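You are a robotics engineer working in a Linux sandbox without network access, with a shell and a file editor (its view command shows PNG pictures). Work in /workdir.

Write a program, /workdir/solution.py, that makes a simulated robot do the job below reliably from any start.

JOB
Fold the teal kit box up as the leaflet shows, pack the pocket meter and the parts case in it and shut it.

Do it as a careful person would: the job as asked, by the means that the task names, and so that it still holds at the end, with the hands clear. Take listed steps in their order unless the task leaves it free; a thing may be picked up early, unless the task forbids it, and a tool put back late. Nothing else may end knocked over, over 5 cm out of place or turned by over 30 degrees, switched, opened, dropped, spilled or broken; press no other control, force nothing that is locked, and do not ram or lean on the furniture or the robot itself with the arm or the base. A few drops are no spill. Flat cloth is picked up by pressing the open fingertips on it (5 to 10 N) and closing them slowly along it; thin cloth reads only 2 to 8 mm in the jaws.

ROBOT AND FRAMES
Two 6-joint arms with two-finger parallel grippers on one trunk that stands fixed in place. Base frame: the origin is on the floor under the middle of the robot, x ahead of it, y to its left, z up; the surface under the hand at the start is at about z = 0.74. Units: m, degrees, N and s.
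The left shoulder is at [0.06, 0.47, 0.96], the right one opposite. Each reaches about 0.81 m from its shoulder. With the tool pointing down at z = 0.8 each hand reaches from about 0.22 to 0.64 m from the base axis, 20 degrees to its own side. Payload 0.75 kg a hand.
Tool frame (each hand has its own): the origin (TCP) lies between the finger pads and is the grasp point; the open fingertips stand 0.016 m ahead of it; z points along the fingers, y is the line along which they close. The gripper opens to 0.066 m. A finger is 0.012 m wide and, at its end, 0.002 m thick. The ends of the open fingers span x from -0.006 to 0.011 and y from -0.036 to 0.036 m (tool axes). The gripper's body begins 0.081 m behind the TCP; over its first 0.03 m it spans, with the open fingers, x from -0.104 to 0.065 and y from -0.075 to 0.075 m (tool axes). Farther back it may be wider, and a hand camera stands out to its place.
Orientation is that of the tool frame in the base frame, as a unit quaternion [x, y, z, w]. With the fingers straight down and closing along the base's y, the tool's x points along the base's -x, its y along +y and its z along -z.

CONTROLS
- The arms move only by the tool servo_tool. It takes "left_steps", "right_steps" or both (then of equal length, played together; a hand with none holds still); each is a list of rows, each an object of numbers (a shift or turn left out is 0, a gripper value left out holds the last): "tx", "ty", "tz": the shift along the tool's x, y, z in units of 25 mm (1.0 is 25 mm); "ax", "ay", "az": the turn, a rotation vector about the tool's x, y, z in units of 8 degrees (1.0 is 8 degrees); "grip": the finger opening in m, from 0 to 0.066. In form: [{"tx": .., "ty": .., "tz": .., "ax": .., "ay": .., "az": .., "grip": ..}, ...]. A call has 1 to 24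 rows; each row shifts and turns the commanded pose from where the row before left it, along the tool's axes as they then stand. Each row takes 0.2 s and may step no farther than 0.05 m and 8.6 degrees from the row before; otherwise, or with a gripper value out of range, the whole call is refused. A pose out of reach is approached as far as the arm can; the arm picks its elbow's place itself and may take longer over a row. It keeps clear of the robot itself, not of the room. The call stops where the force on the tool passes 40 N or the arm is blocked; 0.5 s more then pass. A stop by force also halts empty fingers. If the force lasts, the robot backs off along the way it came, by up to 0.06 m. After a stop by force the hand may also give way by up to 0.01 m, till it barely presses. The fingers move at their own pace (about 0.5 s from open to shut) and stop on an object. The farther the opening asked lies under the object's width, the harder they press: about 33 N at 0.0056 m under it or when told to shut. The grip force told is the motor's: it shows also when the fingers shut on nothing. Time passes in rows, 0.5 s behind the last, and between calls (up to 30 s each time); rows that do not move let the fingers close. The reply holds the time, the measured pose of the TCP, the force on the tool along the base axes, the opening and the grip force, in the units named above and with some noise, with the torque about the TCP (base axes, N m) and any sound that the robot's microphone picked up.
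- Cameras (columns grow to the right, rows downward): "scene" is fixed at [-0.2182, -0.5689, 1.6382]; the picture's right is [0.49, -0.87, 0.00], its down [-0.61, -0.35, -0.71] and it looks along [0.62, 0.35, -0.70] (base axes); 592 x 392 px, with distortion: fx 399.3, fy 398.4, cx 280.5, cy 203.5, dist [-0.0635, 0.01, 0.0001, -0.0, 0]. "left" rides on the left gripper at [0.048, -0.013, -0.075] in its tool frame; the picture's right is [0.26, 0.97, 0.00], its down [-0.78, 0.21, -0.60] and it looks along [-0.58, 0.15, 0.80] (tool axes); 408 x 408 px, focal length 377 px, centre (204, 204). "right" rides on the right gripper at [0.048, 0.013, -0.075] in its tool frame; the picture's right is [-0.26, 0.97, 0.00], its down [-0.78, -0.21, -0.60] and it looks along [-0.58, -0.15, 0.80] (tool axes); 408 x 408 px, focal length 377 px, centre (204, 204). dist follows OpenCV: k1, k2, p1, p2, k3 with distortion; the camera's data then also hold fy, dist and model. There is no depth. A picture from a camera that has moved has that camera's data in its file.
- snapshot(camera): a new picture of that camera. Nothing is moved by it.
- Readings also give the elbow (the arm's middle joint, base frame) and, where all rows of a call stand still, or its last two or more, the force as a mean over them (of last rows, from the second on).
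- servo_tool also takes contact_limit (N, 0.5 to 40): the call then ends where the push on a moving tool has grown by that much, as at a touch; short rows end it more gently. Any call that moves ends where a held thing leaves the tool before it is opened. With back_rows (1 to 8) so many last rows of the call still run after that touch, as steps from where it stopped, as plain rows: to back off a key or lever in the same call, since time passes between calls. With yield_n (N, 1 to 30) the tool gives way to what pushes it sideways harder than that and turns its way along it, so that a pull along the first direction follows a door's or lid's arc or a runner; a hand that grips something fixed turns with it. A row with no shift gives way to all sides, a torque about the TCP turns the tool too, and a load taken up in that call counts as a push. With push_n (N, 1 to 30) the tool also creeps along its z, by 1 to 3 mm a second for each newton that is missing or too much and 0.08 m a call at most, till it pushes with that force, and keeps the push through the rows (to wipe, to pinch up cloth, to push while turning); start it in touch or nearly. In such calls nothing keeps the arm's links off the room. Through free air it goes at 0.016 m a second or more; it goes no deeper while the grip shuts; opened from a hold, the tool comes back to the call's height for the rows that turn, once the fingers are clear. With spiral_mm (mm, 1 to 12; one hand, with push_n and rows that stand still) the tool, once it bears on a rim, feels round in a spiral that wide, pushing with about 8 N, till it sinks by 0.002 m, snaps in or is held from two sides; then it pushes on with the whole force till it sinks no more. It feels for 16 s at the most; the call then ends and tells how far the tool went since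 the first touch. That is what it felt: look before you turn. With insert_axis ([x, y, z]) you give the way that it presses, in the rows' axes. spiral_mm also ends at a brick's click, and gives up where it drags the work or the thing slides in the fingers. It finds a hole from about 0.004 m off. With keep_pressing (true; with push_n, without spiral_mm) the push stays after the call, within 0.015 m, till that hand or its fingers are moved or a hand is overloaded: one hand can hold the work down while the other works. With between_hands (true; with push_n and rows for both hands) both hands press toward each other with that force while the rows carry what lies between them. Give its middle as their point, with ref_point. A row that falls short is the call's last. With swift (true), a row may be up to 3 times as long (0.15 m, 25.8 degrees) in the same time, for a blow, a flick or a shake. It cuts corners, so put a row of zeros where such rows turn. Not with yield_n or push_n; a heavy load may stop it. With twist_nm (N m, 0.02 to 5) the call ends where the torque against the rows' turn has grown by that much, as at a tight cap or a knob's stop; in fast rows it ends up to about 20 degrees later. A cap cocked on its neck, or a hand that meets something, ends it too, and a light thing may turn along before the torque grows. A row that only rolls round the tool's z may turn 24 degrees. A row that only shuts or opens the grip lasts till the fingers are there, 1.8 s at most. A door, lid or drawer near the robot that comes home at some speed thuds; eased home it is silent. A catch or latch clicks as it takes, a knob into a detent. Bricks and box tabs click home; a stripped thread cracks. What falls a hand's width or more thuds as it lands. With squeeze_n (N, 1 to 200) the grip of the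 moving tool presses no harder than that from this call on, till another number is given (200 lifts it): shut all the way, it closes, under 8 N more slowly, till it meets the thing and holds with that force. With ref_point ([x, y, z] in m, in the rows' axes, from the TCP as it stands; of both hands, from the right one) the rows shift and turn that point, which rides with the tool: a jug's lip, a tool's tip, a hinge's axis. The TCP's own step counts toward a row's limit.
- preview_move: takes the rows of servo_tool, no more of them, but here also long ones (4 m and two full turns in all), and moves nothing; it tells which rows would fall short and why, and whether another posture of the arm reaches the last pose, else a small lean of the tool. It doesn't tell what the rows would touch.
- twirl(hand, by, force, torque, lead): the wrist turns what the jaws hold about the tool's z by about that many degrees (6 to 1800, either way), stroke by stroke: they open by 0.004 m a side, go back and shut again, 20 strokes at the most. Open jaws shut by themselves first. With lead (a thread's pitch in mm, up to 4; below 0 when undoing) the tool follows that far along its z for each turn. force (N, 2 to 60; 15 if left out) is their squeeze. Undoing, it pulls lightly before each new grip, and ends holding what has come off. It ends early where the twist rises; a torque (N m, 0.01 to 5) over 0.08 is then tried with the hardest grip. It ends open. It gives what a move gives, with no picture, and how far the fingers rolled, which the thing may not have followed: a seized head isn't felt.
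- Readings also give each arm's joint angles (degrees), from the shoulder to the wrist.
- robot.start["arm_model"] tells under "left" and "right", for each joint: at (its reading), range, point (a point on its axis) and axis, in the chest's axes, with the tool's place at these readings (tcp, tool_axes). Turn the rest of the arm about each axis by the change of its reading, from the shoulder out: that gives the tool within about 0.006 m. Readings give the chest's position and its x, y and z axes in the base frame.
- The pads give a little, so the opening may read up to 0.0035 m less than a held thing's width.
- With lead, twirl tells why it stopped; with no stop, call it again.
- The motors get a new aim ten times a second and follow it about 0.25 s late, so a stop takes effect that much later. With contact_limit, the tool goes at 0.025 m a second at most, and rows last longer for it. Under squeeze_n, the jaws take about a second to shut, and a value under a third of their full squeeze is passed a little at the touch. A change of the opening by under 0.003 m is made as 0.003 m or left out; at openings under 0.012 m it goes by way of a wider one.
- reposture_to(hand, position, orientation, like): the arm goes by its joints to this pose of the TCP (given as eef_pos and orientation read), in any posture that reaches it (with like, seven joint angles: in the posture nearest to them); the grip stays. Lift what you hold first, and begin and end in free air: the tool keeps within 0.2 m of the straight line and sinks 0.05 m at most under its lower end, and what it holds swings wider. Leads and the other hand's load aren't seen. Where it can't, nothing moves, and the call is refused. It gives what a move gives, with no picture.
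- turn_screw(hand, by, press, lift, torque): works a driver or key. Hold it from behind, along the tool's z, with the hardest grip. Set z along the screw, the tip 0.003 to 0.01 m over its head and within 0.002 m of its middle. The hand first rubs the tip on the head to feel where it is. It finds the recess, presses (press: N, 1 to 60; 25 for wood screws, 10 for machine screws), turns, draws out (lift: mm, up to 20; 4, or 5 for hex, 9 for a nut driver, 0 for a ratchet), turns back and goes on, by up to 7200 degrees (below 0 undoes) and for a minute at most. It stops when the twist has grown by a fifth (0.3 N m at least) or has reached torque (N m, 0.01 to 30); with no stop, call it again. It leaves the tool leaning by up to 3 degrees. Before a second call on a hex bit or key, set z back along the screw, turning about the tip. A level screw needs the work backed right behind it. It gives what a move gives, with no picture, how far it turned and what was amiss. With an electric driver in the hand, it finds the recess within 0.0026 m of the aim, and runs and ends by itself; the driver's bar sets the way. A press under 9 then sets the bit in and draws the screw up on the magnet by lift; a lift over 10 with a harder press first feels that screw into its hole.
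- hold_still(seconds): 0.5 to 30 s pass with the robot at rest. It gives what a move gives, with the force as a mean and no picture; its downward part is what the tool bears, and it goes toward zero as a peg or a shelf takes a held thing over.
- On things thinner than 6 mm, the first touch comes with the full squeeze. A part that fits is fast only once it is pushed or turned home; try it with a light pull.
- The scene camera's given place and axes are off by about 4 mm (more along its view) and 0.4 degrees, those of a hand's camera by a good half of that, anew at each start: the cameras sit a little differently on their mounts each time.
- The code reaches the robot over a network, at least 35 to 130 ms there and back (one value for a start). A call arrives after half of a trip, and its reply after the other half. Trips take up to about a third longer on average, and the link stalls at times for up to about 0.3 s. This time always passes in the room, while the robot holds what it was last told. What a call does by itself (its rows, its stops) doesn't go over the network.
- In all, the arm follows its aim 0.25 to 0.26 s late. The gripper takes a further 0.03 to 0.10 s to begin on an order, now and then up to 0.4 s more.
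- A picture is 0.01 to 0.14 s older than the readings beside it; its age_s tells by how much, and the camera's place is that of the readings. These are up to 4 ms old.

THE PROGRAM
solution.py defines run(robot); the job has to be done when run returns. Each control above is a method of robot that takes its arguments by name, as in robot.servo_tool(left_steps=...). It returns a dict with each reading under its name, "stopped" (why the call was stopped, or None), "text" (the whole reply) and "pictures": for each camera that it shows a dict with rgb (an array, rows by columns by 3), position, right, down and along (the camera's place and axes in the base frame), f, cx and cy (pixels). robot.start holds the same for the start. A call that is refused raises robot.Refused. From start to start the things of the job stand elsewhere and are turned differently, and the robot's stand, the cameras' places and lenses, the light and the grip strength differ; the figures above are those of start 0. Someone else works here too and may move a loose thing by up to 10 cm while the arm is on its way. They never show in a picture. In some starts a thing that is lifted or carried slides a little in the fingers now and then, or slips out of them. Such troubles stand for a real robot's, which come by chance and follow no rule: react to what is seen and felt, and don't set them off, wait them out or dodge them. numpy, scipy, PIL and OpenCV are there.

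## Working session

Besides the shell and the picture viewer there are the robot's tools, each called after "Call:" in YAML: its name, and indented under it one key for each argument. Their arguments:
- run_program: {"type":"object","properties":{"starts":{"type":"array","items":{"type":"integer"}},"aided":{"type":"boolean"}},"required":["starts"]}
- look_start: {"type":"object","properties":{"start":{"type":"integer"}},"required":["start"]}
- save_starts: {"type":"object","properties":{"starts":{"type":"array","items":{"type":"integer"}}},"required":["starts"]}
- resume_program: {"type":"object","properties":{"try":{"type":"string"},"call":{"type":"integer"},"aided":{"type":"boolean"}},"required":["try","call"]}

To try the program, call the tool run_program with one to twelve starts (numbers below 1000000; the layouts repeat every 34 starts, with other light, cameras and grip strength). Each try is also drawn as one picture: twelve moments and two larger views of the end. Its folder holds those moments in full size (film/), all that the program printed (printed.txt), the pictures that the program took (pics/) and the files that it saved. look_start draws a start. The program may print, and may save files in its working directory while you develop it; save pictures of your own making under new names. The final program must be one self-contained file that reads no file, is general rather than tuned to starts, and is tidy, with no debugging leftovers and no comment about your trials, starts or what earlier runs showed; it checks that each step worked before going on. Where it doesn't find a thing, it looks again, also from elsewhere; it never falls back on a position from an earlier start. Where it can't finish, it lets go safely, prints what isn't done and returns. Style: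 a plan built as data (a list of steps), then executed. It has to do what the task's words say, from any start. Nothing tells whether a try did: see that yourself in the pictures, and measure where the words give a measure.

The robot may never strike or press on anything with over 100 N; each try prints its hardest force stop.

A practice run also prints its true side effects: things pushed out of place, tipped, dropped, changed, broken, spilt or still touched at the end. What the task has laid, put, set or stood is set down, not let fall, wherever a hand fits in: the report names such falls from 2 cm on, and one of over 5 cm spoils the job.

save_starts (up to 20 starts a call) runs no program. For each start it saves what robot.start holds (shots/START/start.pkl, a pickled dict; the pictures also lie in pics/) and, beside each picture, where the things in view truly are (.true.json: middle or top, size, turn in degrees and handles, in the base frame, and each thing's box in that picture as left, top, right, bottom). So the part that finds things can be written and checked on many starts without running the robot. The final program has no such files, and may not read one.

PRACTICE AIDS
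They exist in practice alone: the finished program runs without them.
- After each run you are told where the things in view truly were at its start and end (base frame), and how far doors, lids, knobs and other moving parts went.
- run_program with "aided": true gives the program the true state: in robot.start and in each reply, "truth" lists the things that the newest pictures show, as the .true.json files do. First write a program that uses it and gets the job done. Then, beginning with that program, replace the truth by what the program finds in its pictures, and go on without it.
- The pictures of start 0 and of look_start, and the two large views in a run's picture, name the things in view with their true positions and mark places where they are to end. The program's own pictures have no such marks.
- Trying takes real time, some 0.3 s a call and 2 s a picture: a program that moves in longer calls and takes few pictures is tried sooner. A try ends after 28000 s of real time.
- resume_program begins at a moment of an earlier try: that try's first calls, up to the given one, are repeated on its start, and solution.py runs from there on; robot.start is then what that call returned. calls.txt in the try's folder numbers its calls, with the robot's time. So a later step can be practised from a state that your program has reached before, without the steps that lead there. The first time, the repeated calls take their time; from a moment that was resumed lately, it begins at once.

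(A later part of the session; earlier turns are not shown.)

View /workdir/view/a.png

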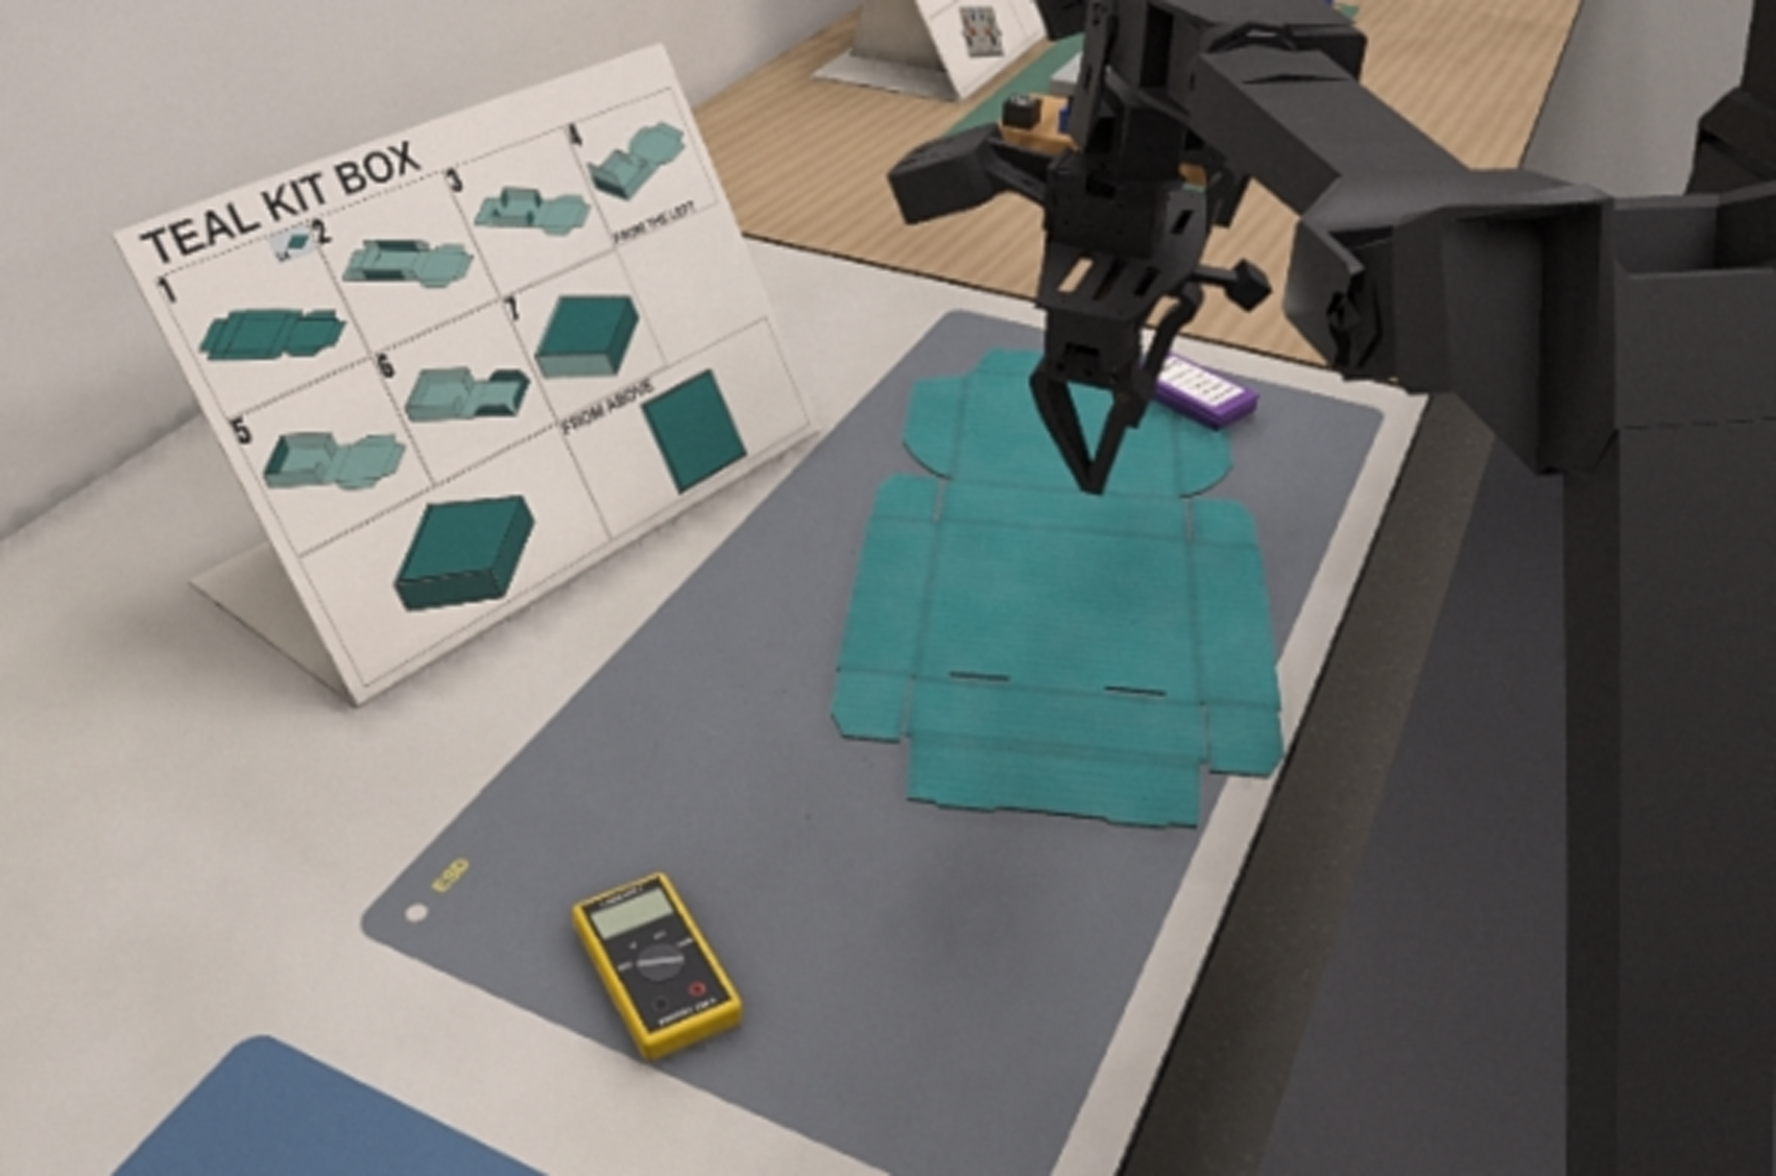

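View /workdir/view/b.png

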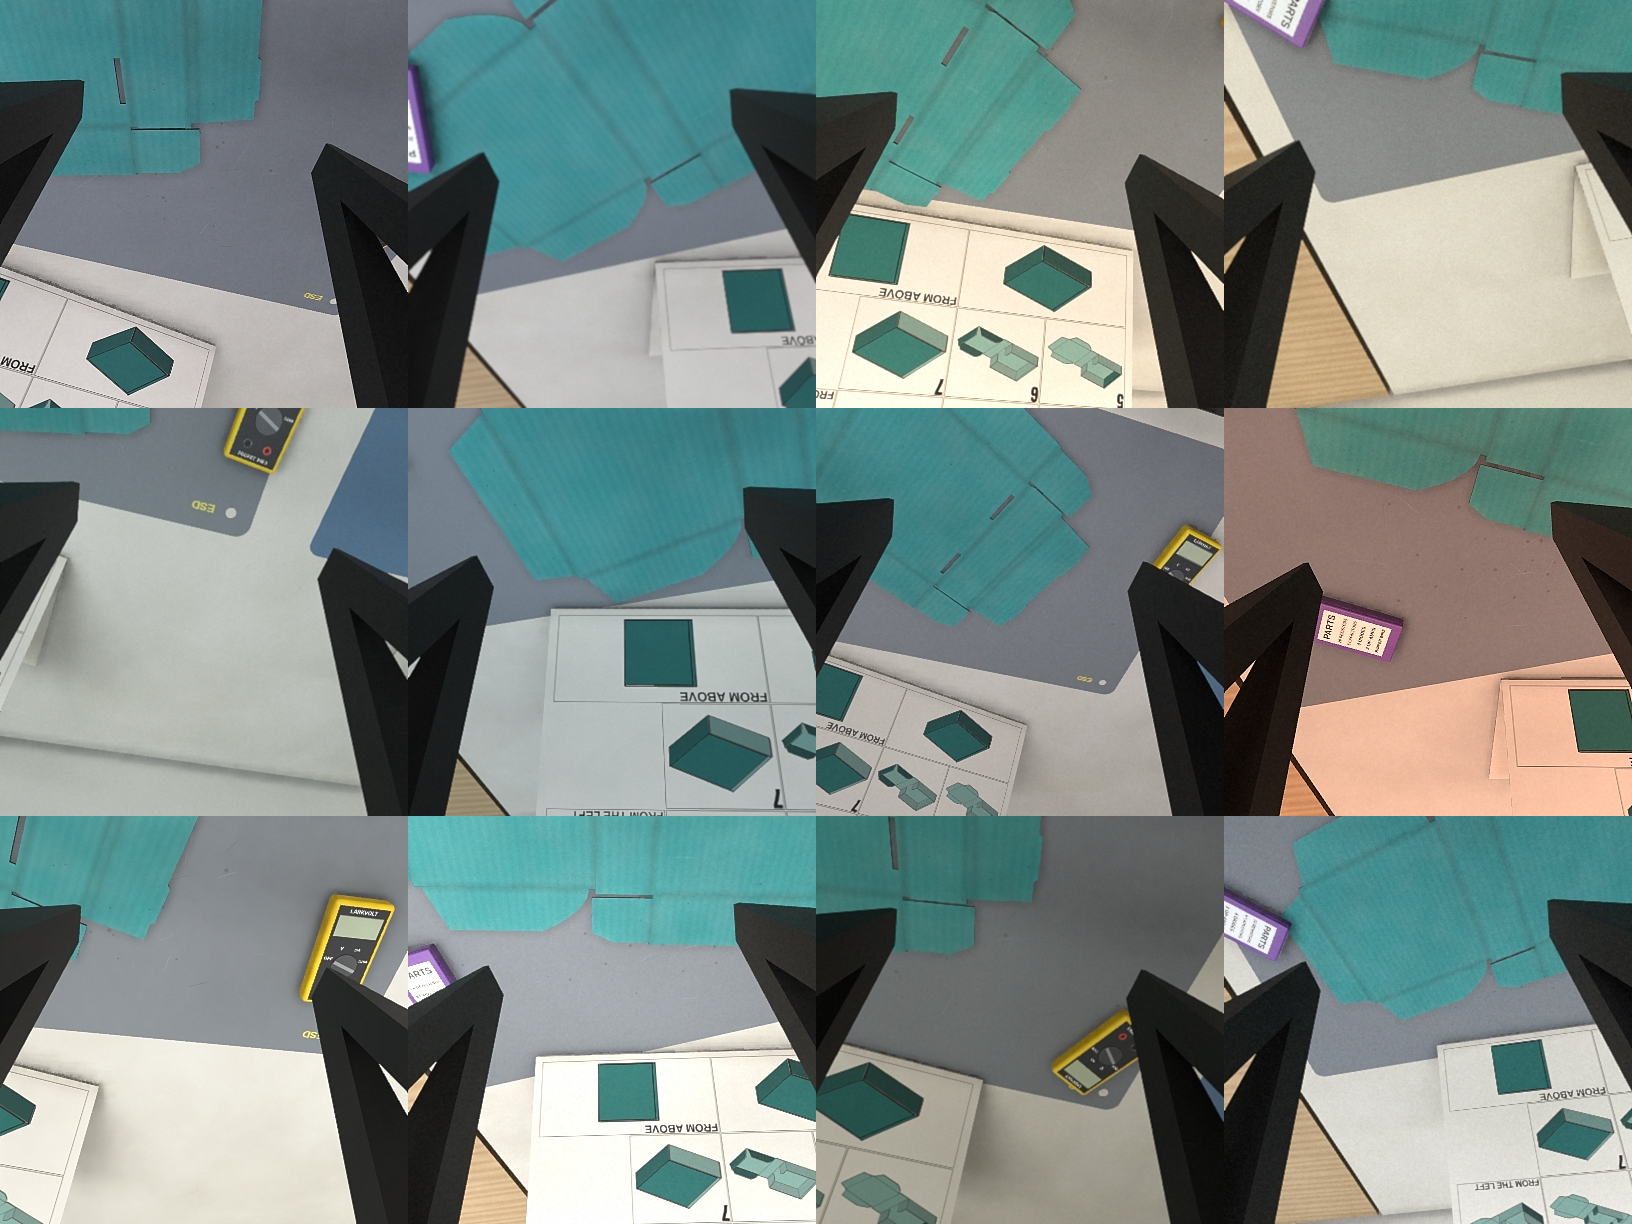

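```bash
cd /workdir; mkdir -p dev; cat > solution.py <<'EOF'
import numpy as np, os, sys, time, pickle
from scipy.spatial.transform import Rotation as Rot

def pose(r, h):
    return np.array(r[h+'_eef_pos']), Rot.from_quat(r[h+'_orientation']).as_matrix()

def rows_to(p0, R0, p1, R1, grip=None):
    rv = Rot.from_matrix(R0.T @ R1).as_rotvec()
    n = int(max(1, np.ceil(np.linalg.norm(p1-p0)/0.03), np.ceil(np.degrees(np.linalg.norm(rv))/7)))
    rows=[]; R=R0
    for i in range(n):
        t = R.T @ (p1-p0)/n/0.025
        a = np.degrees(rv)/n/8
        row=dict(tx=t[0],ty=t[1],tz=t[2],ax=a[0],ay=a[1],az=a[2])
        if grip is not None: row['grip']=grip
        rows.append({k:float(v) for k,v in row.items()})
        R = R @ Rot.from_rotvec(rv/n).as_matrix()
    return rows

def run(robot):
    print(os.getcwd(), os.listdir('.'), os.path.exists('/workdir/dev'), sys.version)
    print([a for a in dir(robot) if not a.startswith('_')])
    r = robot.start
    print(r.keys())
    print(r.get('truth'))
    D = np.diag([-1.,1,-1])
    for (p, pitch, yaw) in [([0.42,0.16,0.98],30,-10),([0.46,0.20,0.95],30,-5),([0.46,0.08,0.95],30,-10),([0.46,0.0,0.95],30,-15),([0.48,0.18,0.90],30,-5),([0.48,0.06,0.90],30,-10)]:
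        p0,R0 = pose(r,'left')
        R1 = Rot.from_euler('z',yaw-15,degrees=True).as_matrix() @ Rot.from_euler('y',-pitch,degrees=True).as_matrix() @ D
        rows = rows_to(p0,R0,np.array(p),R1)
        print(robot.preview_move(left_steps=rows))
        t=time.time()
        r = robot.servo_tool(left_steps=rows)
        print(time.time()-t, {k:v for k,v in r.items() if k not in('pictures','text','truth')}, list(r['pictures'].keys()))
        print(r['text'])
        s = robot.snapshot(camera='left')
        print(s.keys(), s['text'])
    for i in range(3):
        r = robot.servo_tool(left_steps=[{}])
        print(r['t'], r['left_eef_pos'], r['left_orientation'])
EOF
```

```text
(no output)
```

Call:
run_program:
  starts: [0]
  aided: true

```text
start 0: the program ran to its end; ended at 12 s after 21 calls; force stops 0; side effects: none; picture: runs/003_start0/film.png
truly, at the start (base frame, m): teal kit box middle [0.414, -0.004, 0.742], turned 169.0 degrees; pocket meter middle [0.435, 0.295, 0.748], turned 27.0 degrees; teal kit box inside top [0.413, -0.005, 0.743], turned 169.0 degrees; parts case middle [0.573, -0.283, 0.748], turned -154.0 degrees; teal kit box right front ear middle [0.326, 0.128, 0.742], turned to 0.0 degrees (shut 90.0, open 0.0); teal kit box wall top middle [0.44, 0.133, 0.742], turned to 0.0 degrees (shut 90.0, open 0.0); teal kit box inner wall middle [0.445, 0.16, 0.742], turned to 0.0 degrees (shut 90.0, open 0.0); teal kit box front wall middle [0.434, 0.106, 0.742], turned to 0.0 degrees (shut 90.0, open 0.0); teal kit box right side middle [0.304, 0.017, 0.742], turned to -0.0 degrees (shut 90.0, open 0.0); teal kit box left front ear middle [0.544, 0.086, 0.742], turned to 0.0 degrees (shut 90.0, open 0.0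); teal kit box right back ear middle [0.284, -0.092, 0.742], turned to -0.0 degrees (shut 90.0, open 0.0); teal kit box left side middle [0.523, -0.025, 0.742], turned to -0.0 degrees (shut 90.0, open 0.0); parts holder middle [0.58, -0.86, 0.75], turned -90.0 degrees; teal kit box back wall middle [0.393, -0.113, 0.742], turned to -0.1 degrees (shut 90.0, open 0.0); orange pulley middle [0.351, 0.475, 0.762], turned 180.0 degrees; box leaflet middle [0.68, 0.042, 0.873], turned -101.0 degrees
truly, at the end (base frame, m): teal kit box middle [0.414, -0.004, 0.742], turned 169.0 degrees; pocket meter middle [0.435, 0.295, 0.748], turned 27.0 degrees; teal kit box inside top [0.413, -0.005, 0.743], turned 169.0 degrees; parts case middle [0.573, -0.283, 0.748], turned -154.0 degrees; teal kit box front wall middle [0.434, 0.106, 0.742], turned to 0.0 degrees (shut 90.0, open 0.0); teal kit box left front ear middle [0.544, 0.086, 0.742], turned to 0.0 degrees (shut 90.0, open 0.0); teal kit box wall top middle [0.44, 0.133, 0.742], turned to 0.0 degrees (shut 90.0, open 0.0); teal kit box inner wall middle [0.445, 0.16, 0.742], turned to 0.0 degrees (shut 90.0, open 0.0); teal kit box left side middle [0.523, -0.025, 0.742], turned to -0.0 degrees (shut 90.0, open 0.0); box leaflet middle [0.68, 0.042, 0.873], turned -101.0 degrees; teal kit box right front ear middle [0.326, 0.128, 0.742], turned to 0.0 degrees (shut 90.0, open 0.0); teal kit box right side middle [0.304, 0.017, 0.742], turned to -0.0 degrees (shut 90.0, open 0.0); teal kit box back wall middle [0.393, -0.113, 0.742], turned to -0.1 degrees (shut 90.0, open 0.0); teal kit box left back ear middle [0.502, -0.133, 0.742], turned to -0.0 degrees (shut 90.0, open 0.0); teal kit box right back ear middle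 [0.284, -0.092, 0.742], turned to -0.0 degrees (shut 90.0, open 0.0); teal kit box lid middle [0.373, -0.217, 0.741], turned to 0.1 degrees (shut 90.0, open 0.0)
truly, parts that move: teal kit box right front ear turns from 90 (shut) to 0 (open) degrees: 0 at the start, 0 to 0 on the way, 0 at the end; teal kit box wall top turns from 90 (shut) to 0 (open) degrees: 0 at the start, 0 to 0 on the way, 0 at the end; teal kit box inner wall turns from 90 (shut) to 0 (open) degrees: 0 at the start, 0 to 0 on the way, 0 at the end; teal kit box front wall turns from 90 (shut) to 0 (open) degrees: 0 at the start, 0 to 0 on the way, 0 at the end; teal kit box right side turns from 90 (shut) to 0 (open) degrees: -0 at the start, -0 to -0 on the way, -0 at the end; teal kit box left front ear turns from 90 (shut) to 0 (open) degrees: 0 at the start, 0 to 0 on the way, 0 at the end; teal kit box right back ear turns from 90 (shut) to 0 (open) degrees: -0 at the start, -0 to -0 on the way, -0 at the end; teal kit box left side turns from 90 (shut) to 0 (open) degrees: -0 at the start, -0 to -0 on the way, -0 at the end
89, 0.742], 'now': -0.1, 'shut_open': [90.0, 0.0]}, {'name': 'orange pulley', 'centre': [0.351, 0.475, 0.762], 'size': [0.034, 0.034, 0.016], 'yaw': 180.0, 'tilt': 90, 'foot_top_z': [0.744, 0.78]}, {'name': 'teal kit box left back ear', 'centre': [0.502, -0.133, 0.742], 'handles': [[0.488, -0.152, 0.742]], 'moves': 'turns', 'axis': [-0.98, 0.19, 0.0], 'pivot': [0.508, -0.106, 0.742], 'now': -0.0, 'shut_open': [90.0, 0.0]}, {'name': 'pulley rest', 'centre': [0.35, 0.475, 0.745], 'size': [0.04, 0.048, 0.01], 'yaw': -90.0, 'tilt': 0, 'foot_top_z': [0.74, 0.75]}], 'pictures': {}}
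1.2002370357513428 {'stopped': None, 't': 9.3, 'left_eef_pos': [0.4806, 0.064, 0.9169], 'left_orientation': [0.205, 0.94, -0.059, 0.265], 'left_contact_force': [-11.3, 13.7, -1.1], 'left_torque': [-0.19, -0.16, -0.09], 'left_gripper_width': 0.0659, 'left_grip_force': 0.0, 'left_joint angles': [48.0, 30.7, 0.0, 78.8, -17.7, 42.5, 33.4], 'left_elbow': [0.197, 0.318, 1.1868], 'right_eef_pos': [0.328, -0.7175, 1.0651], 'right_orientation': [0.001, 1.0, 0.013, -0.013], 'right_contact_force': [1.2, -0.5, 1.2], 'right_torque': [-0.04, 0.12, -0.01], 'right_gripper_width': 0.0659, 'right_grip_force': 0.0, 'right_joint angles': [-42.8, 2.5, 0.0, 86.1, 0.1, 93.6, -42.7], 'right_elbow': [0.113, -0.519, 1.257], "left joints allow a turn about the tool's z of": [200.0, -140.0], 'chest position': [0.0001, -0.0, 0.9599], 'chest axes': [[1.0, 0.0, 0.0], [0.0, 1.0, 0.0], [0.0, 0.0, 1.0]]} []
t: 9.3
left_eef_pos: [0.4806, 0.064, 0.9169]
left_orientation: [0.205, 0.94, -0.059, 0.265]
left_contact_force: [-11.3, 13.7, -1.1]
left_torque: [-0.19, -0.16, -0.09]
left_gripper_width: 0.0659
left_grip_force: 0.0
left_joint angles: [48.0, 30.7, 0.0, 78.8, -17.7, 42.5, 33.4]
left_elbow: [0.197, 0.318, 1.1868]
right_eef_pos: [0.328, -0.7175, 1.0651]
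right_orientation: [0.001, 1.0, 0.013, -0.013]
right_contact_force: [1.2, -0.5, 1.2]
right_torque: [-0.04, 0.12, -0.01]
right_gripper_width: 0.0659
right_grip_force: 0.0
right_joint angles: [-42.8, 2.5, 0.0, 86.1, 0.1, 93.6, -42.7]
right_elbow: [0.113, -0.519, 1.257]
left joints allow a turn about the tool's z of: [200.0, -140.0]
chest position: [0.0001, -0.0, 0.9599]
chest axes: [[1.0, 0.0, 0.0], [0.0, 1.0, 0.0], [0.0, 0.0, 1.0]]
dict_keys(['stopped', 'text', 'taken', 'truth', 'pictures']) taken
10.1 [0.4811, 0.063, 0.9168] [0.205, 0.94, -0.059, 0.265]
10.8 [0.4812, 0.0628, 0.9169] [0.205, 0.94, -0.059, 0.265]
11.6 [0.4812, 0.0627, 0.9169] [0.205, 0.94, -0.059, 0.265]
```

```bash
cd /workdir; ls runs/003_start0 runs/003_start0/pics; cat runs/003_start0/calls.txt | cut -c1-200; head -c 2500 runs/003_start0/printed.txt; echo; grep -n "^{'stopped" runs/003_start0/printed.txt | cut -c1-400; grep -E "^left_eef|^left_ori|^[0-9]\.[0-9]+ " runs/003_start0/printed.txt | cut -c1-100
python3 -c "
import cv2, numpy as np, glob
fs=sorted(glob.glob('runs/003_start0/pics/*left.png'))[-6:]
ims=[cv2.resize(cv2.imread(f)[::-1,::-1],None,fx=1.6,fy=1.6,interpolation=cv2.INTER_CUBIC) for f in fs]
cv2.imwrite('view/b.png', np.vstack([np.hstack(ims[i*3:i*3+3]) for i in range(2)]))
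"
```

```text
runs/003_start0:
calls.txt
film
film.png
pics
printed.txt
solution.py

runs/003_start0/pics:
000_left.json
000_left.png
000_right.json
000_right.png
000_scene.json
000_scene.png
003_left.json
003_left.png
006_left.json
006_left.png
009_left.json
009_left.png
013_left.json
013_left.png
016_left.json
016_left.png
019_left.json
019_left.png
1 0.1 s preview_move
2 1.8 s servo_tool
3 1.9 s snapshot
4 1.9 s preview_move
5 3.1 s servo_tool
6 3.1 s snapshot
7 3.2 s preview_move
8 4.5 s servo_tool
9 4.6 s snapshot
10 4.6 s preview_move
11 5.8 s servo_tool
12 5.8 s snapshot
13 5.9 s preview_move
14 7.8 s servo_tool
15 7.9 s snapshot
16 7.9 s preview_move
17 9.3 s servo_tool
18 9.3 s snapshot
19 10.1 s servo_tool
20 10.8 s servo_tool
21 11.6 s servo_tool
/workdir/runs/003_start0 ['.link', 'solution.py', 'printed.txt', 'pics'] True 3.13.15 (main, Aug  5 2026, 12:25:43) [GCC 15.3.0]
['Refused', 'start']
dict_keys(['stopped', 'text', 't', 'left_eef_pos', 'left_orientation', 'left_contact_force', 'left_torque', 'left_gripper_width', 'left_grip_force', 'left_joint angles', 'left_elbow', 'right_eef_pos', 'right_orientation', 'right_contact_force', 'right_torque', 'right_gripper_width', 'right_grip_force', 'right_joint angles', 'right_elbow', 'chest position', 'chest axes', 'truth', 'pictures', 'arm_model'])
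[{'name': 'teal kit box', 'centre': [0.414, -0.004, 0.742], 'size': [0.173, 0.173, 0.003], 'yaw': 169.0, 'tilt': 0, 'foot_top_z': [0.74, 0.743]}, {'name': 'pocket meter', 'centre': [0.435, 0.295, 0.748], 'size': [0.052, 0.098, 0.017], 'yaw': 27.0, 'tilt': 0, 'foot_top_z': [0.74, 0.757]}, {'name': 'teal kit box inside', 'top': [0.413, -0.005, 0.743], 'size': [0.146, 0.136], 'yaw': 169.0}, {'name': 'parts case', 'centre': [0.573, -0.283, 0.748], 'size': [0.051, 0.093, 0.017], 'yaw': -154.0, 'tilt': 0, 'foot_top_z': [0.74, 0.757]}, {'name': 'teal kit box right front ear', 'centre': [0.326, 0.128, 0.742], 'handles': [[0.334, 0.149, 0.742]], 'moves': 'turns', 'axis': [0.98, -0.19, 0.0], 'pivot': [0.319, 0.099, 0.742], 'now': 0.0, 'shut_open': [90.0, 0.0]}, {'name': 'teal kit box wall top', 'centre': [0.44, 0.133, 0.742], 'moves': 'turns', 'axis': [0.98, -0.19, 0.0], 'pivot': [0.439, 0.13, 0.742], 'now': 0.0, 'shut_open': [90.0, 0.0]}, {'name': 'teal kit box inner wall', 'centre': [0.445, 0.16, 0.742], 'handles': [[0.448, 0.176, 0.741]], 'moves': 'turns', 'axis': [0.98, -0.19, 0.0], 'pivot': [0.44, 0.136, 0.742], 'now': 0.0, 'shut_open': [90.0, 0.0]}, {'name': 'teal kit box front wall', 'centre': [0.434, 0.106, 0.742], 'moves': 'turns', 'axis': [0.98, -0.19, 0.0], 'pivot': [0.43, 0.081, 0.742], 'now': 0.0, 'shut_open': [90.0, 0.0]}, {'name': 'teal kit box right side', 'centre': [0.304, 0.017, 0.742], 'moves': 'turns', 'axis': [0.19, 0.98, 0.0], 'pivot': [0.329, 0.013, 0.742], 'now': -0.0, 'shut_open': [90.0, 0.0]}, {'name': 'teal kit box left front ear', 'centre': [0.544, 0.086, 0.742], 'handles': [[0.538, 0.11, 0.742]], 'moves': 'turns', 'axis': [0.98, -0.19, 0.0], 'pivot': [0.539, 0.057, 0.742], 'now': 0.0, 'shut_open': [90.0, 0.0]}, {'name': 'teal kit box right back ear', 'centre':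 [0.284, -0.092, 0.742], 'handles': [[0.284, -0.113, 0.742]], 'moves': 'turns', 'axis': [-0.98, 0.19, 0.0], 'pivot': [0.288, -0.064, 
5:{'stopped': None, 'text': 'every row is in reach', 'every row is in reach': '', 'truth': [{'name': 'teal kit box', 'centre': [0.414, -0.004, 0.742], 'size': [0.173, 0.173, 0.003], 'yaw': 169.0, 'tilt': 0, 'foot_top_z': [0.74, 0.743]}, {'name': 'pocket meter', 'centre': [0.435, 0.295, 0.748], 'size': [0.052, 0.098, 0.017], 'yaw': 27.0, 'tilt': 0, 'foot_top_z': [0.74, 0.757]}, {'name': 'teal kit b
28:{'stopped': None, 'text': 'every row is in reach', 'every row is in reach': '', 'truth': [{'name': 'teal kit box', 'centre': [0.414, -0.004, 0.742], 'size': [0.173, 0.173, 0.003], 'yaw': 169.0, 'tilt': 0, 'foot_top_z': [0.74, 0.743]}, {'name': 'pocket meter', 'centre': [0.435, 0.295, 0.748], 'size': [0.052, 0.098, 0.017], 'yaw': 27.0, 'tilt': 0, 'foot_top_z': [0.74, 0.757]}, {'name': 'teal kit 
51:{'stopped': None, 'text': 'every row is in reach', 'every row is in reach': '', 'truth': [{'name': 'teal kit box', 'centre': [0.414, -0.004, 0.742], 'size': [0.173, 0.173, 0.003], 'yaw': 169.0, 'tilt': 0, 'foot_top_z': [0.74, 0.743]}, {'name': 'pocket meter', 'centre': [0.435, 0.295, 0.748], 'size': [0.052, 0.098, 0.017], 'yaw': 27.0, 'tilt': 0, 'foot_top_z': [0.74, 0.757]}, {'name': 'teal kit 
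74:{'stopped': None, 'text': 'every row is in reach', 'every row is in reach': '', 'truth': [{'name': 'teal kit box', 'centre': [0.414, -0.004, 0.742], 'size': [0.173, 0.173, 0.003], 'yaw': 169.0, 'tilt': 0, 'foot_top_z': [0.74, 0.743]}, {'name': 'pocket meter', 'centre': [0.435, 0.295, 0.748], 'size': [0.052, 0.098, 0.017], 'yaw': 27.0, 'tilt': 0, 'foot_top_z': [0.74, 0.757]}, {'name': 'teal kit 
97:{'stopped': None, 'text': 'every row is in reach', 'every row is in reach': '', 'truth': [{'name': 'teal kit box', 'centre': [0.414, -0.004, 0.742], 'size': [0.173, 0.173, 0.003], 'yaw': 169.0, 'tilt': 0, 'foot_top_z': [0.74, 0.743]}, {'name': 'pocket meter', 'centre': [0.435, 0.295, 0.748], 'size': [0.052, 0.098, 0.017], 'yaw': 27.0, 'tilt': 0, 'foot_top_z': [0.74, 0.757]}, {'name': 'teal kit 
120:{'stopped': None, 'text': 'every row is in reach', 'every row is in reach': '', 'truth': [{'name': 'teal kit box', 'centre': [0.414, -0.004, 0.742], 'size': [0.173, 0.173, 0.003], 'yaw': 169.0, 'tilt': 0, 'foot_top_z': [0.74, 0.743]}, {'name': 'pocket meter', 'centre': [0.435, 0.295, 0.748], 'size': [0.052, 0.098, 0.017], 'yaw': 27.0, 'tilt': 0, 'foot_top_z': [0.74, 0.757]}, {'name': 'teal kit
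1.5932464599609375 {'stopped': None, 't': 1.8, 'left_eef_pos': [0.4183, 0.1578, 0.9765], 'left_orien
left_eef_pos: [0.4183, 0.1578, 0.9765]
left_orientation: [0.207, 0.946, -0.054, 0.244]
0.9019975662231445 {'stopped': None, 't': 3.1, 'left_eef_pos': [0.4617, 0.1994, 0.9616], 'left_orien
left_eef_pos: [0.4617, 0.1994, 0.9616]
left_orientation: [0.169, 0.948, -0.052, 0.266]
1.0825324058532715 {'stopped': None, 't': 4.5, 'left_eef_pos': [0.46, 0.0851, 0.9431], 'left_orienta
left_eef_pos: [0.46, 0.0851, 0.9431]
left_orientation: [0.212, 0.943, -0.053, 0.25]
0.9985120296478271 {'stopped': None, 't': 5.8, 'left_eef_pos': [0.4617, 0.0002, 0.9497], 'left_orien
left_eef_pos: [0.4617, 0.0002, 0.9497]
left_orientation: [0.246, 0.934, -0.066, 0.252]
1.5670204162597656 {'stopped': None, 't': 7.8, 'left_eef_pos': [0.4789, 0.1759, 0.8853], 'left_orien
left_eef_pos: [0.4789, 0.1759, 0.8853]
left_orientation: [0.172, 0.954, -0.04, 0.241]
1.2002370357513428 {'stopped': None, 't': 9.3, 'left_eef_pos': [0.4806, 0.064, 0.9169], 'left_orient
left_eef_pos: [0.4806, 0.064, 0.9169]
left_orientation: [0.205, 0.94, -0.059, 0.265]
```

View /workdir/view/b.png

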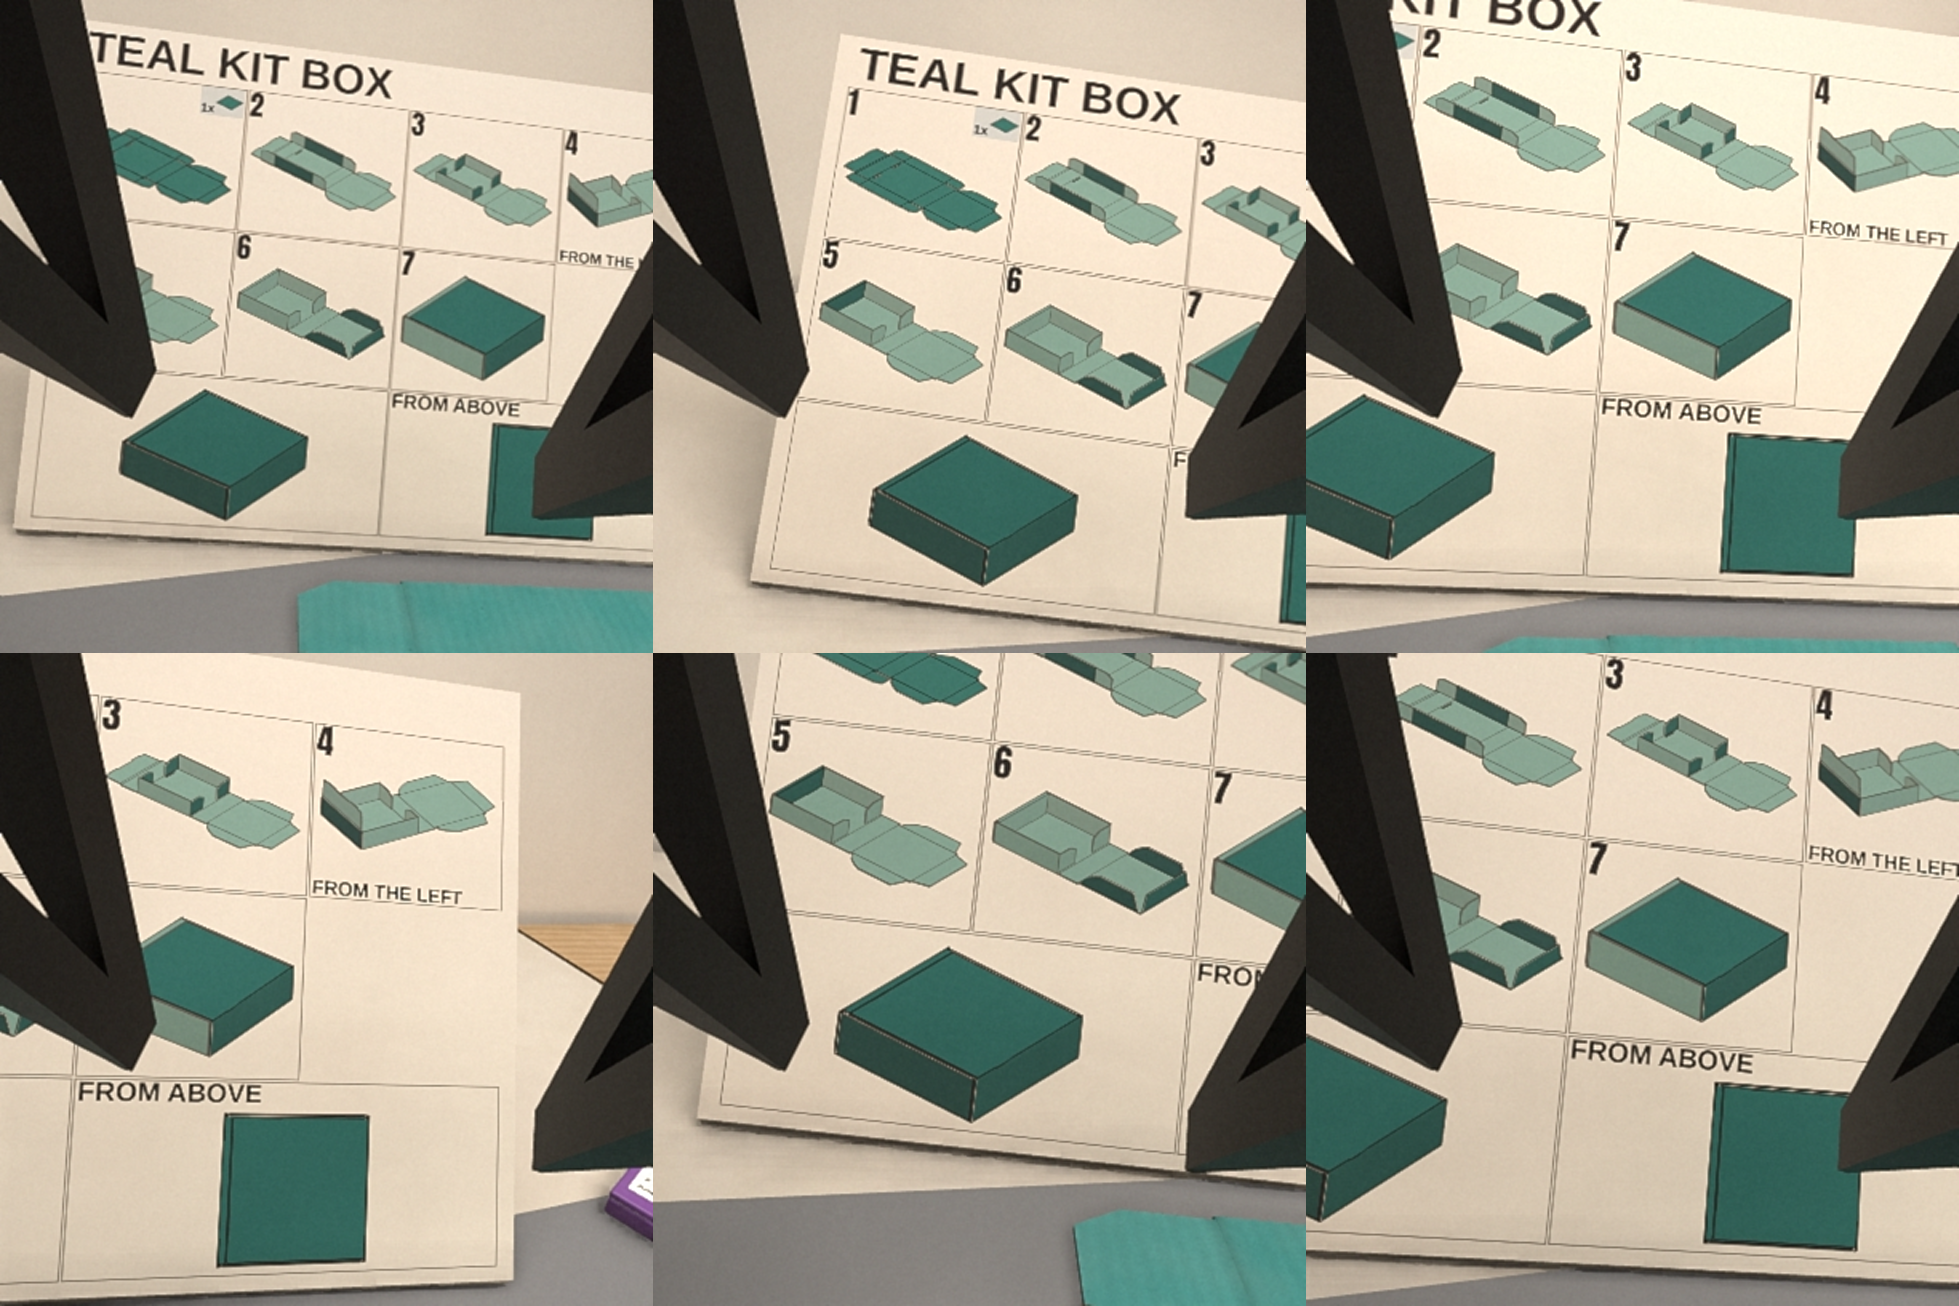

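```bash
cd /workdir; cat > dev/base0.py <<'EOF'
import numpy as np, os, sys, time, pickle
import cv2
from scipy.spatial.transform import Rotation as Rot
np.set_printoptions(precision=4, suppress=True, linewidth=200)
SH={'left':np.array([0.06,0.47,0.96]),'right':np.array([0.06,-0.47,0.96])}
TIP=0.016
def unit(v):
    v=np.asarray(v,float); return v/np.linalg.norm(v)
def rot(axis,deg):
    return Rot.from_rotvec(unit(axis)*np.radians(deg)).as_matrix()
def Rz(d): return rot([0,0,1],d)
def Ry(d): return rot([0,1,0],d)
def Rx(d): return rot([1,0,0],d)
DOWN=np.diag([-1.,1,-1])
def tool(az,tilt,roll=0):
    return Rz(az)@Ry(-tilt)@DOWN@Rz(roll)
def azim(h,p):
    d=np.asarray(p)-SH[h]; return np.degrees(np.arctan2(d[1],d[0]))
def ik(h,p,R):
    w=p-0.2*R[:,2]-SH[h]
    az=np.degrees(np.arctan2(w[1],w[0])); r=np.hypot(w[0],w[1]); d=np.linalg.norm(w)
    a,b=0.30594,0.3
    c=(d*d-a*a-b*b)/(2*a*b)
    if abs(c)>1: return None
    e=np.degrees(np.arccos(c))
    up=np.degrees(np.arctan2(r,w[2])-np.arctan2(b*np.sin(np.radians(e)),a+b*c))
    q2=up-11.31; q4=e+11.31
    F=Rz(az)@Ry(q2+q4-90)      # x along forearm
    z=F.T@R[:,2]
    q6=np.degrees(np.arccos(np.clip(z[0],-1,1))); q5=np.degrees(np.arctan2(z[1],-z[2]))
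    G=F@Rx(q5)@Ry(q6)
    y=G.T@R[:,1]; q7=np.degrees(np.arctan2(y[2],y[1]))
    s=-1 if h=='left' else 1
    return np.array([s*az,q2,0,q4,s*q5,q6,s*q7])
def pose(r, h):
    return np.array(r[h+'_eef_pos']), Rot.from_quat(r[h+'_orientation']).as_matrix()
class Bot:
    def __init__(s,robot,cmd=None):
        s.robot=robot; s.r=robot.start; s.log=[]; s.truth={}
        s.cmd=cmd or {h:pose(s.r,h) for h in SH}
        s.n=0
        s.note(s.r,'start',None)
    def note(s,r,kind,arg):
        for t in r.get('truth',[]): s.truth[t['name'].replace('teal kit box ','')]=t
        if 'left_eef_pos' in r: s.r=r
        s.log.append(dict(kind=kind,arg=arg,r=r,read=s.r,cmd=dict(s.cmd),truth=dict(s.truth)))
    def save(s):
        pickle.dump(s.log,open('log.pkl','wb'))
    def snap(s,cam):
        r=s.robot.snapshot(camera=cam); s.n+=1; s.note(r,'snap',cam); return r['pictures'][cam]
    def path(s,h,wps,step=0.03,turn=7):
        p0,R0=s.cmd[h]; out=[]
        for p1,R1 in wps:
            p1=np.asarray(p1,float)
            rv=Rot.from_matrix(R0.T@R1).as_rotvec()
            n=int(max(1,np.ceil(np.linalg.norm(p1-p0)/step-1e-6),np.ceil(np.degrees(np.linalg.norm(rv))/turn-1e-6)))
            for i in range(1,n+1):
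                out.append((p0+(p1-p0)*i/n,R0@Rot.from_rotvec(rv*i/n).as_matrix()))
            p0,R0=p1,R1
        return out
    def play(s,paths,grip=None,**kw):
        grip=grip or {}
        n=max(len(v) for v in paths.values())
        paths={h:v+[v[-1]]*(n-len(v)) for h,v in paths.items()}
        for k in range(0,n,24):
            args={}
            for h,v in paths.items():
                rows=[]
                for p,R in v[k:k+24]:
                    p0,R0=s.cmd[h]
                    t=R0.T@(p-p0)/0.025; a=np.degrees(Rot.from_matrix(R0.T@R).as_rotvec())/8
                    row=dict(zip(['tx','ty','tz','ax','ay','az'],map(float,[*t,*a])))
                    if h in grip: row['grip']=float(grip[h])
                    rows.append(row); s.cmd[h]=(p,R)
                args[h+'_steps']=rows
            r=s.robot.servo_tool(**args,**kw); s.n+=1
            s.note(r,'servo',(list(paths),kw))
            if r['stopped']:
                print('STOPPED',r['stopped'])
                for h in paths: s.cmd[h]=pose(r,h)
                break
        return r
    def go(s,h,p,R=None,grip=None,step=0.03,turn=7,**kw):
        R=s.cmd[h][1] if R is None else R
        return s.play({h:s.path(h,[(p,R)],step,turn)},None if grip is None else {h:grip},**kw)
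    def tipgo(s,h,p,R=None,**kw):
        R=s.cmd[h][1] if R is None else R
        return s.go(h,np.asarray(p)-TIP*R[:,2],R,**kw)
    def tip(s,h):
        p,R=pose(s.r,h); return p+TIP*R[:,2]
    def show(s,h,tag=''):
        p,R=pose(s.r,h); pc,Rc=s.cmd[h]
        print(f'#{s.n} {tag} {h} t={s.r["t"]} tip',s.tip(h),'err',np.round((p-pc)*1000,1),np.round(np.degrees(Rot.from_matrix(R@Rc.T).as_rotvec()),1),'F',s.r[h+'_contact_force'],'w',s.r[h+'_gripper_width'], [v for k,v in s.r.items() if 'sound' in k or 'hear' in k])
    def box(s):
        t=s.truth['teal kit box']; c=np.array(t['centre']); c[2]=0.74
        return c,Rz(t['yaw']-180)
    def angles(s):
        t=s.truth['teal kit box']
        print('     box',t['centre'],t['yaw'],t['tilt'],{k:v['now'] for k,v in s.truth.items() if 'now' in v and abs(v['now'])>0.4})
EOF
cat > dev/exp.py <<'EOF'
def run(robot):
    b=Bot(robot)
    try: body(b)
    finally: b.save()
def body(b):
    for h in SH: print(ik(h,*pose(b.r,h)), b.r[h+'_joint angles'])
    c,B=b.box()
    b.go('right',[0.30,-0.40,1.05],tool(15,0))
    for p,tilt,roll in [([0.28,0.10,0.98],-10,0),([0.33,0.17,0.90],-10,0),([0.36,0.12,0.92],10,90),([0.42,0.05,0.95],30,140),([0.42,0.08,0.86],30,140),([0.40,-0.06,0.95],35,140),([0.36,0.12,0.92],10,60),([0.36,0.12,0.92],10,-80)]:
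        R=tool(azim('left',p),tilt,roll)
        b.go('left',p,R); b.show('left'); print(ik('left',*pose(b.r,'left')), b.r['left_joint angles']); b.snap('left')
    b.go('left',[0.30,0.35,1.0],tool(-25,0))
    for p,tilt,roll in [([0.27,-0.28,0.98],-10,0),([0.29,-0.30,0.88],-20,0),([0.33,-0.15,0.92],0,0),([0.36,-0.2,0.92],10,-90),([0.40,-0.2,0.92],30,-140),([0.40,-0.05,0.95],30,-140),([0.36,-0.2,0.92],10,-60)]:
        R=tool(azim('right',p),tilt,roll)
        b.go('right',p,R); b.show('right'); print(ik('right',*pose(b.r,'right')), b.r['right_joint angles']); b.snap('right')
    # look at the other gripper
    b.go('right',[0.33,-0.16,0.92],tool(70,54,0))
    for roll,g in [(0,0.066),(0,0),(90,0),(90,0.066)]:
        b.go('left',[0.40,0.06,0.86],tool(-90,15,roll),grip=g); b.show('left'); b.snap('right'); b.snap('left')
    b.go('right',[0.30,-0.40,1.05],tool(15,0))
    # touch
    p=np.array([0.40,0.02,0.78]); R=tool(azim('left',p),25)
    b.tipgo('left',p,R,grip=0); b.show('left')
    for z in [0.76,0.75,0.745,0.74,0.735,0.73,0.725,0.72,0.72,0.72,0.725,0.73,0.735,0.74,0.745,0.75,0.755,0.76,0.78]:
        p[2]=z; b.tipgo('left',p); b.show('left',str(z))
    b.angles()
    r=b.robot.servo_tool(left_steps=[{'tz':1}]*3,contact_limit=3); print(r['text'])
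    for i in range(3):
        r=b.robot.servo_tool(left_steps=[{'tz':-0.2}]); print(r['left_eef_pos'],r['left_contact_force'])
    r=b.robot.servo_tool(left_steps=[{}]*10,push_n=8); print(r['text'])
    r=b.robot.servo_tool(left_steps=[{'tz':-1}]); print(r['left_eef_pos'],r['left_contact_force'])
EOF
cat dev/base0.py dev/exp.py > solution.py
```

```text
(no output)
```

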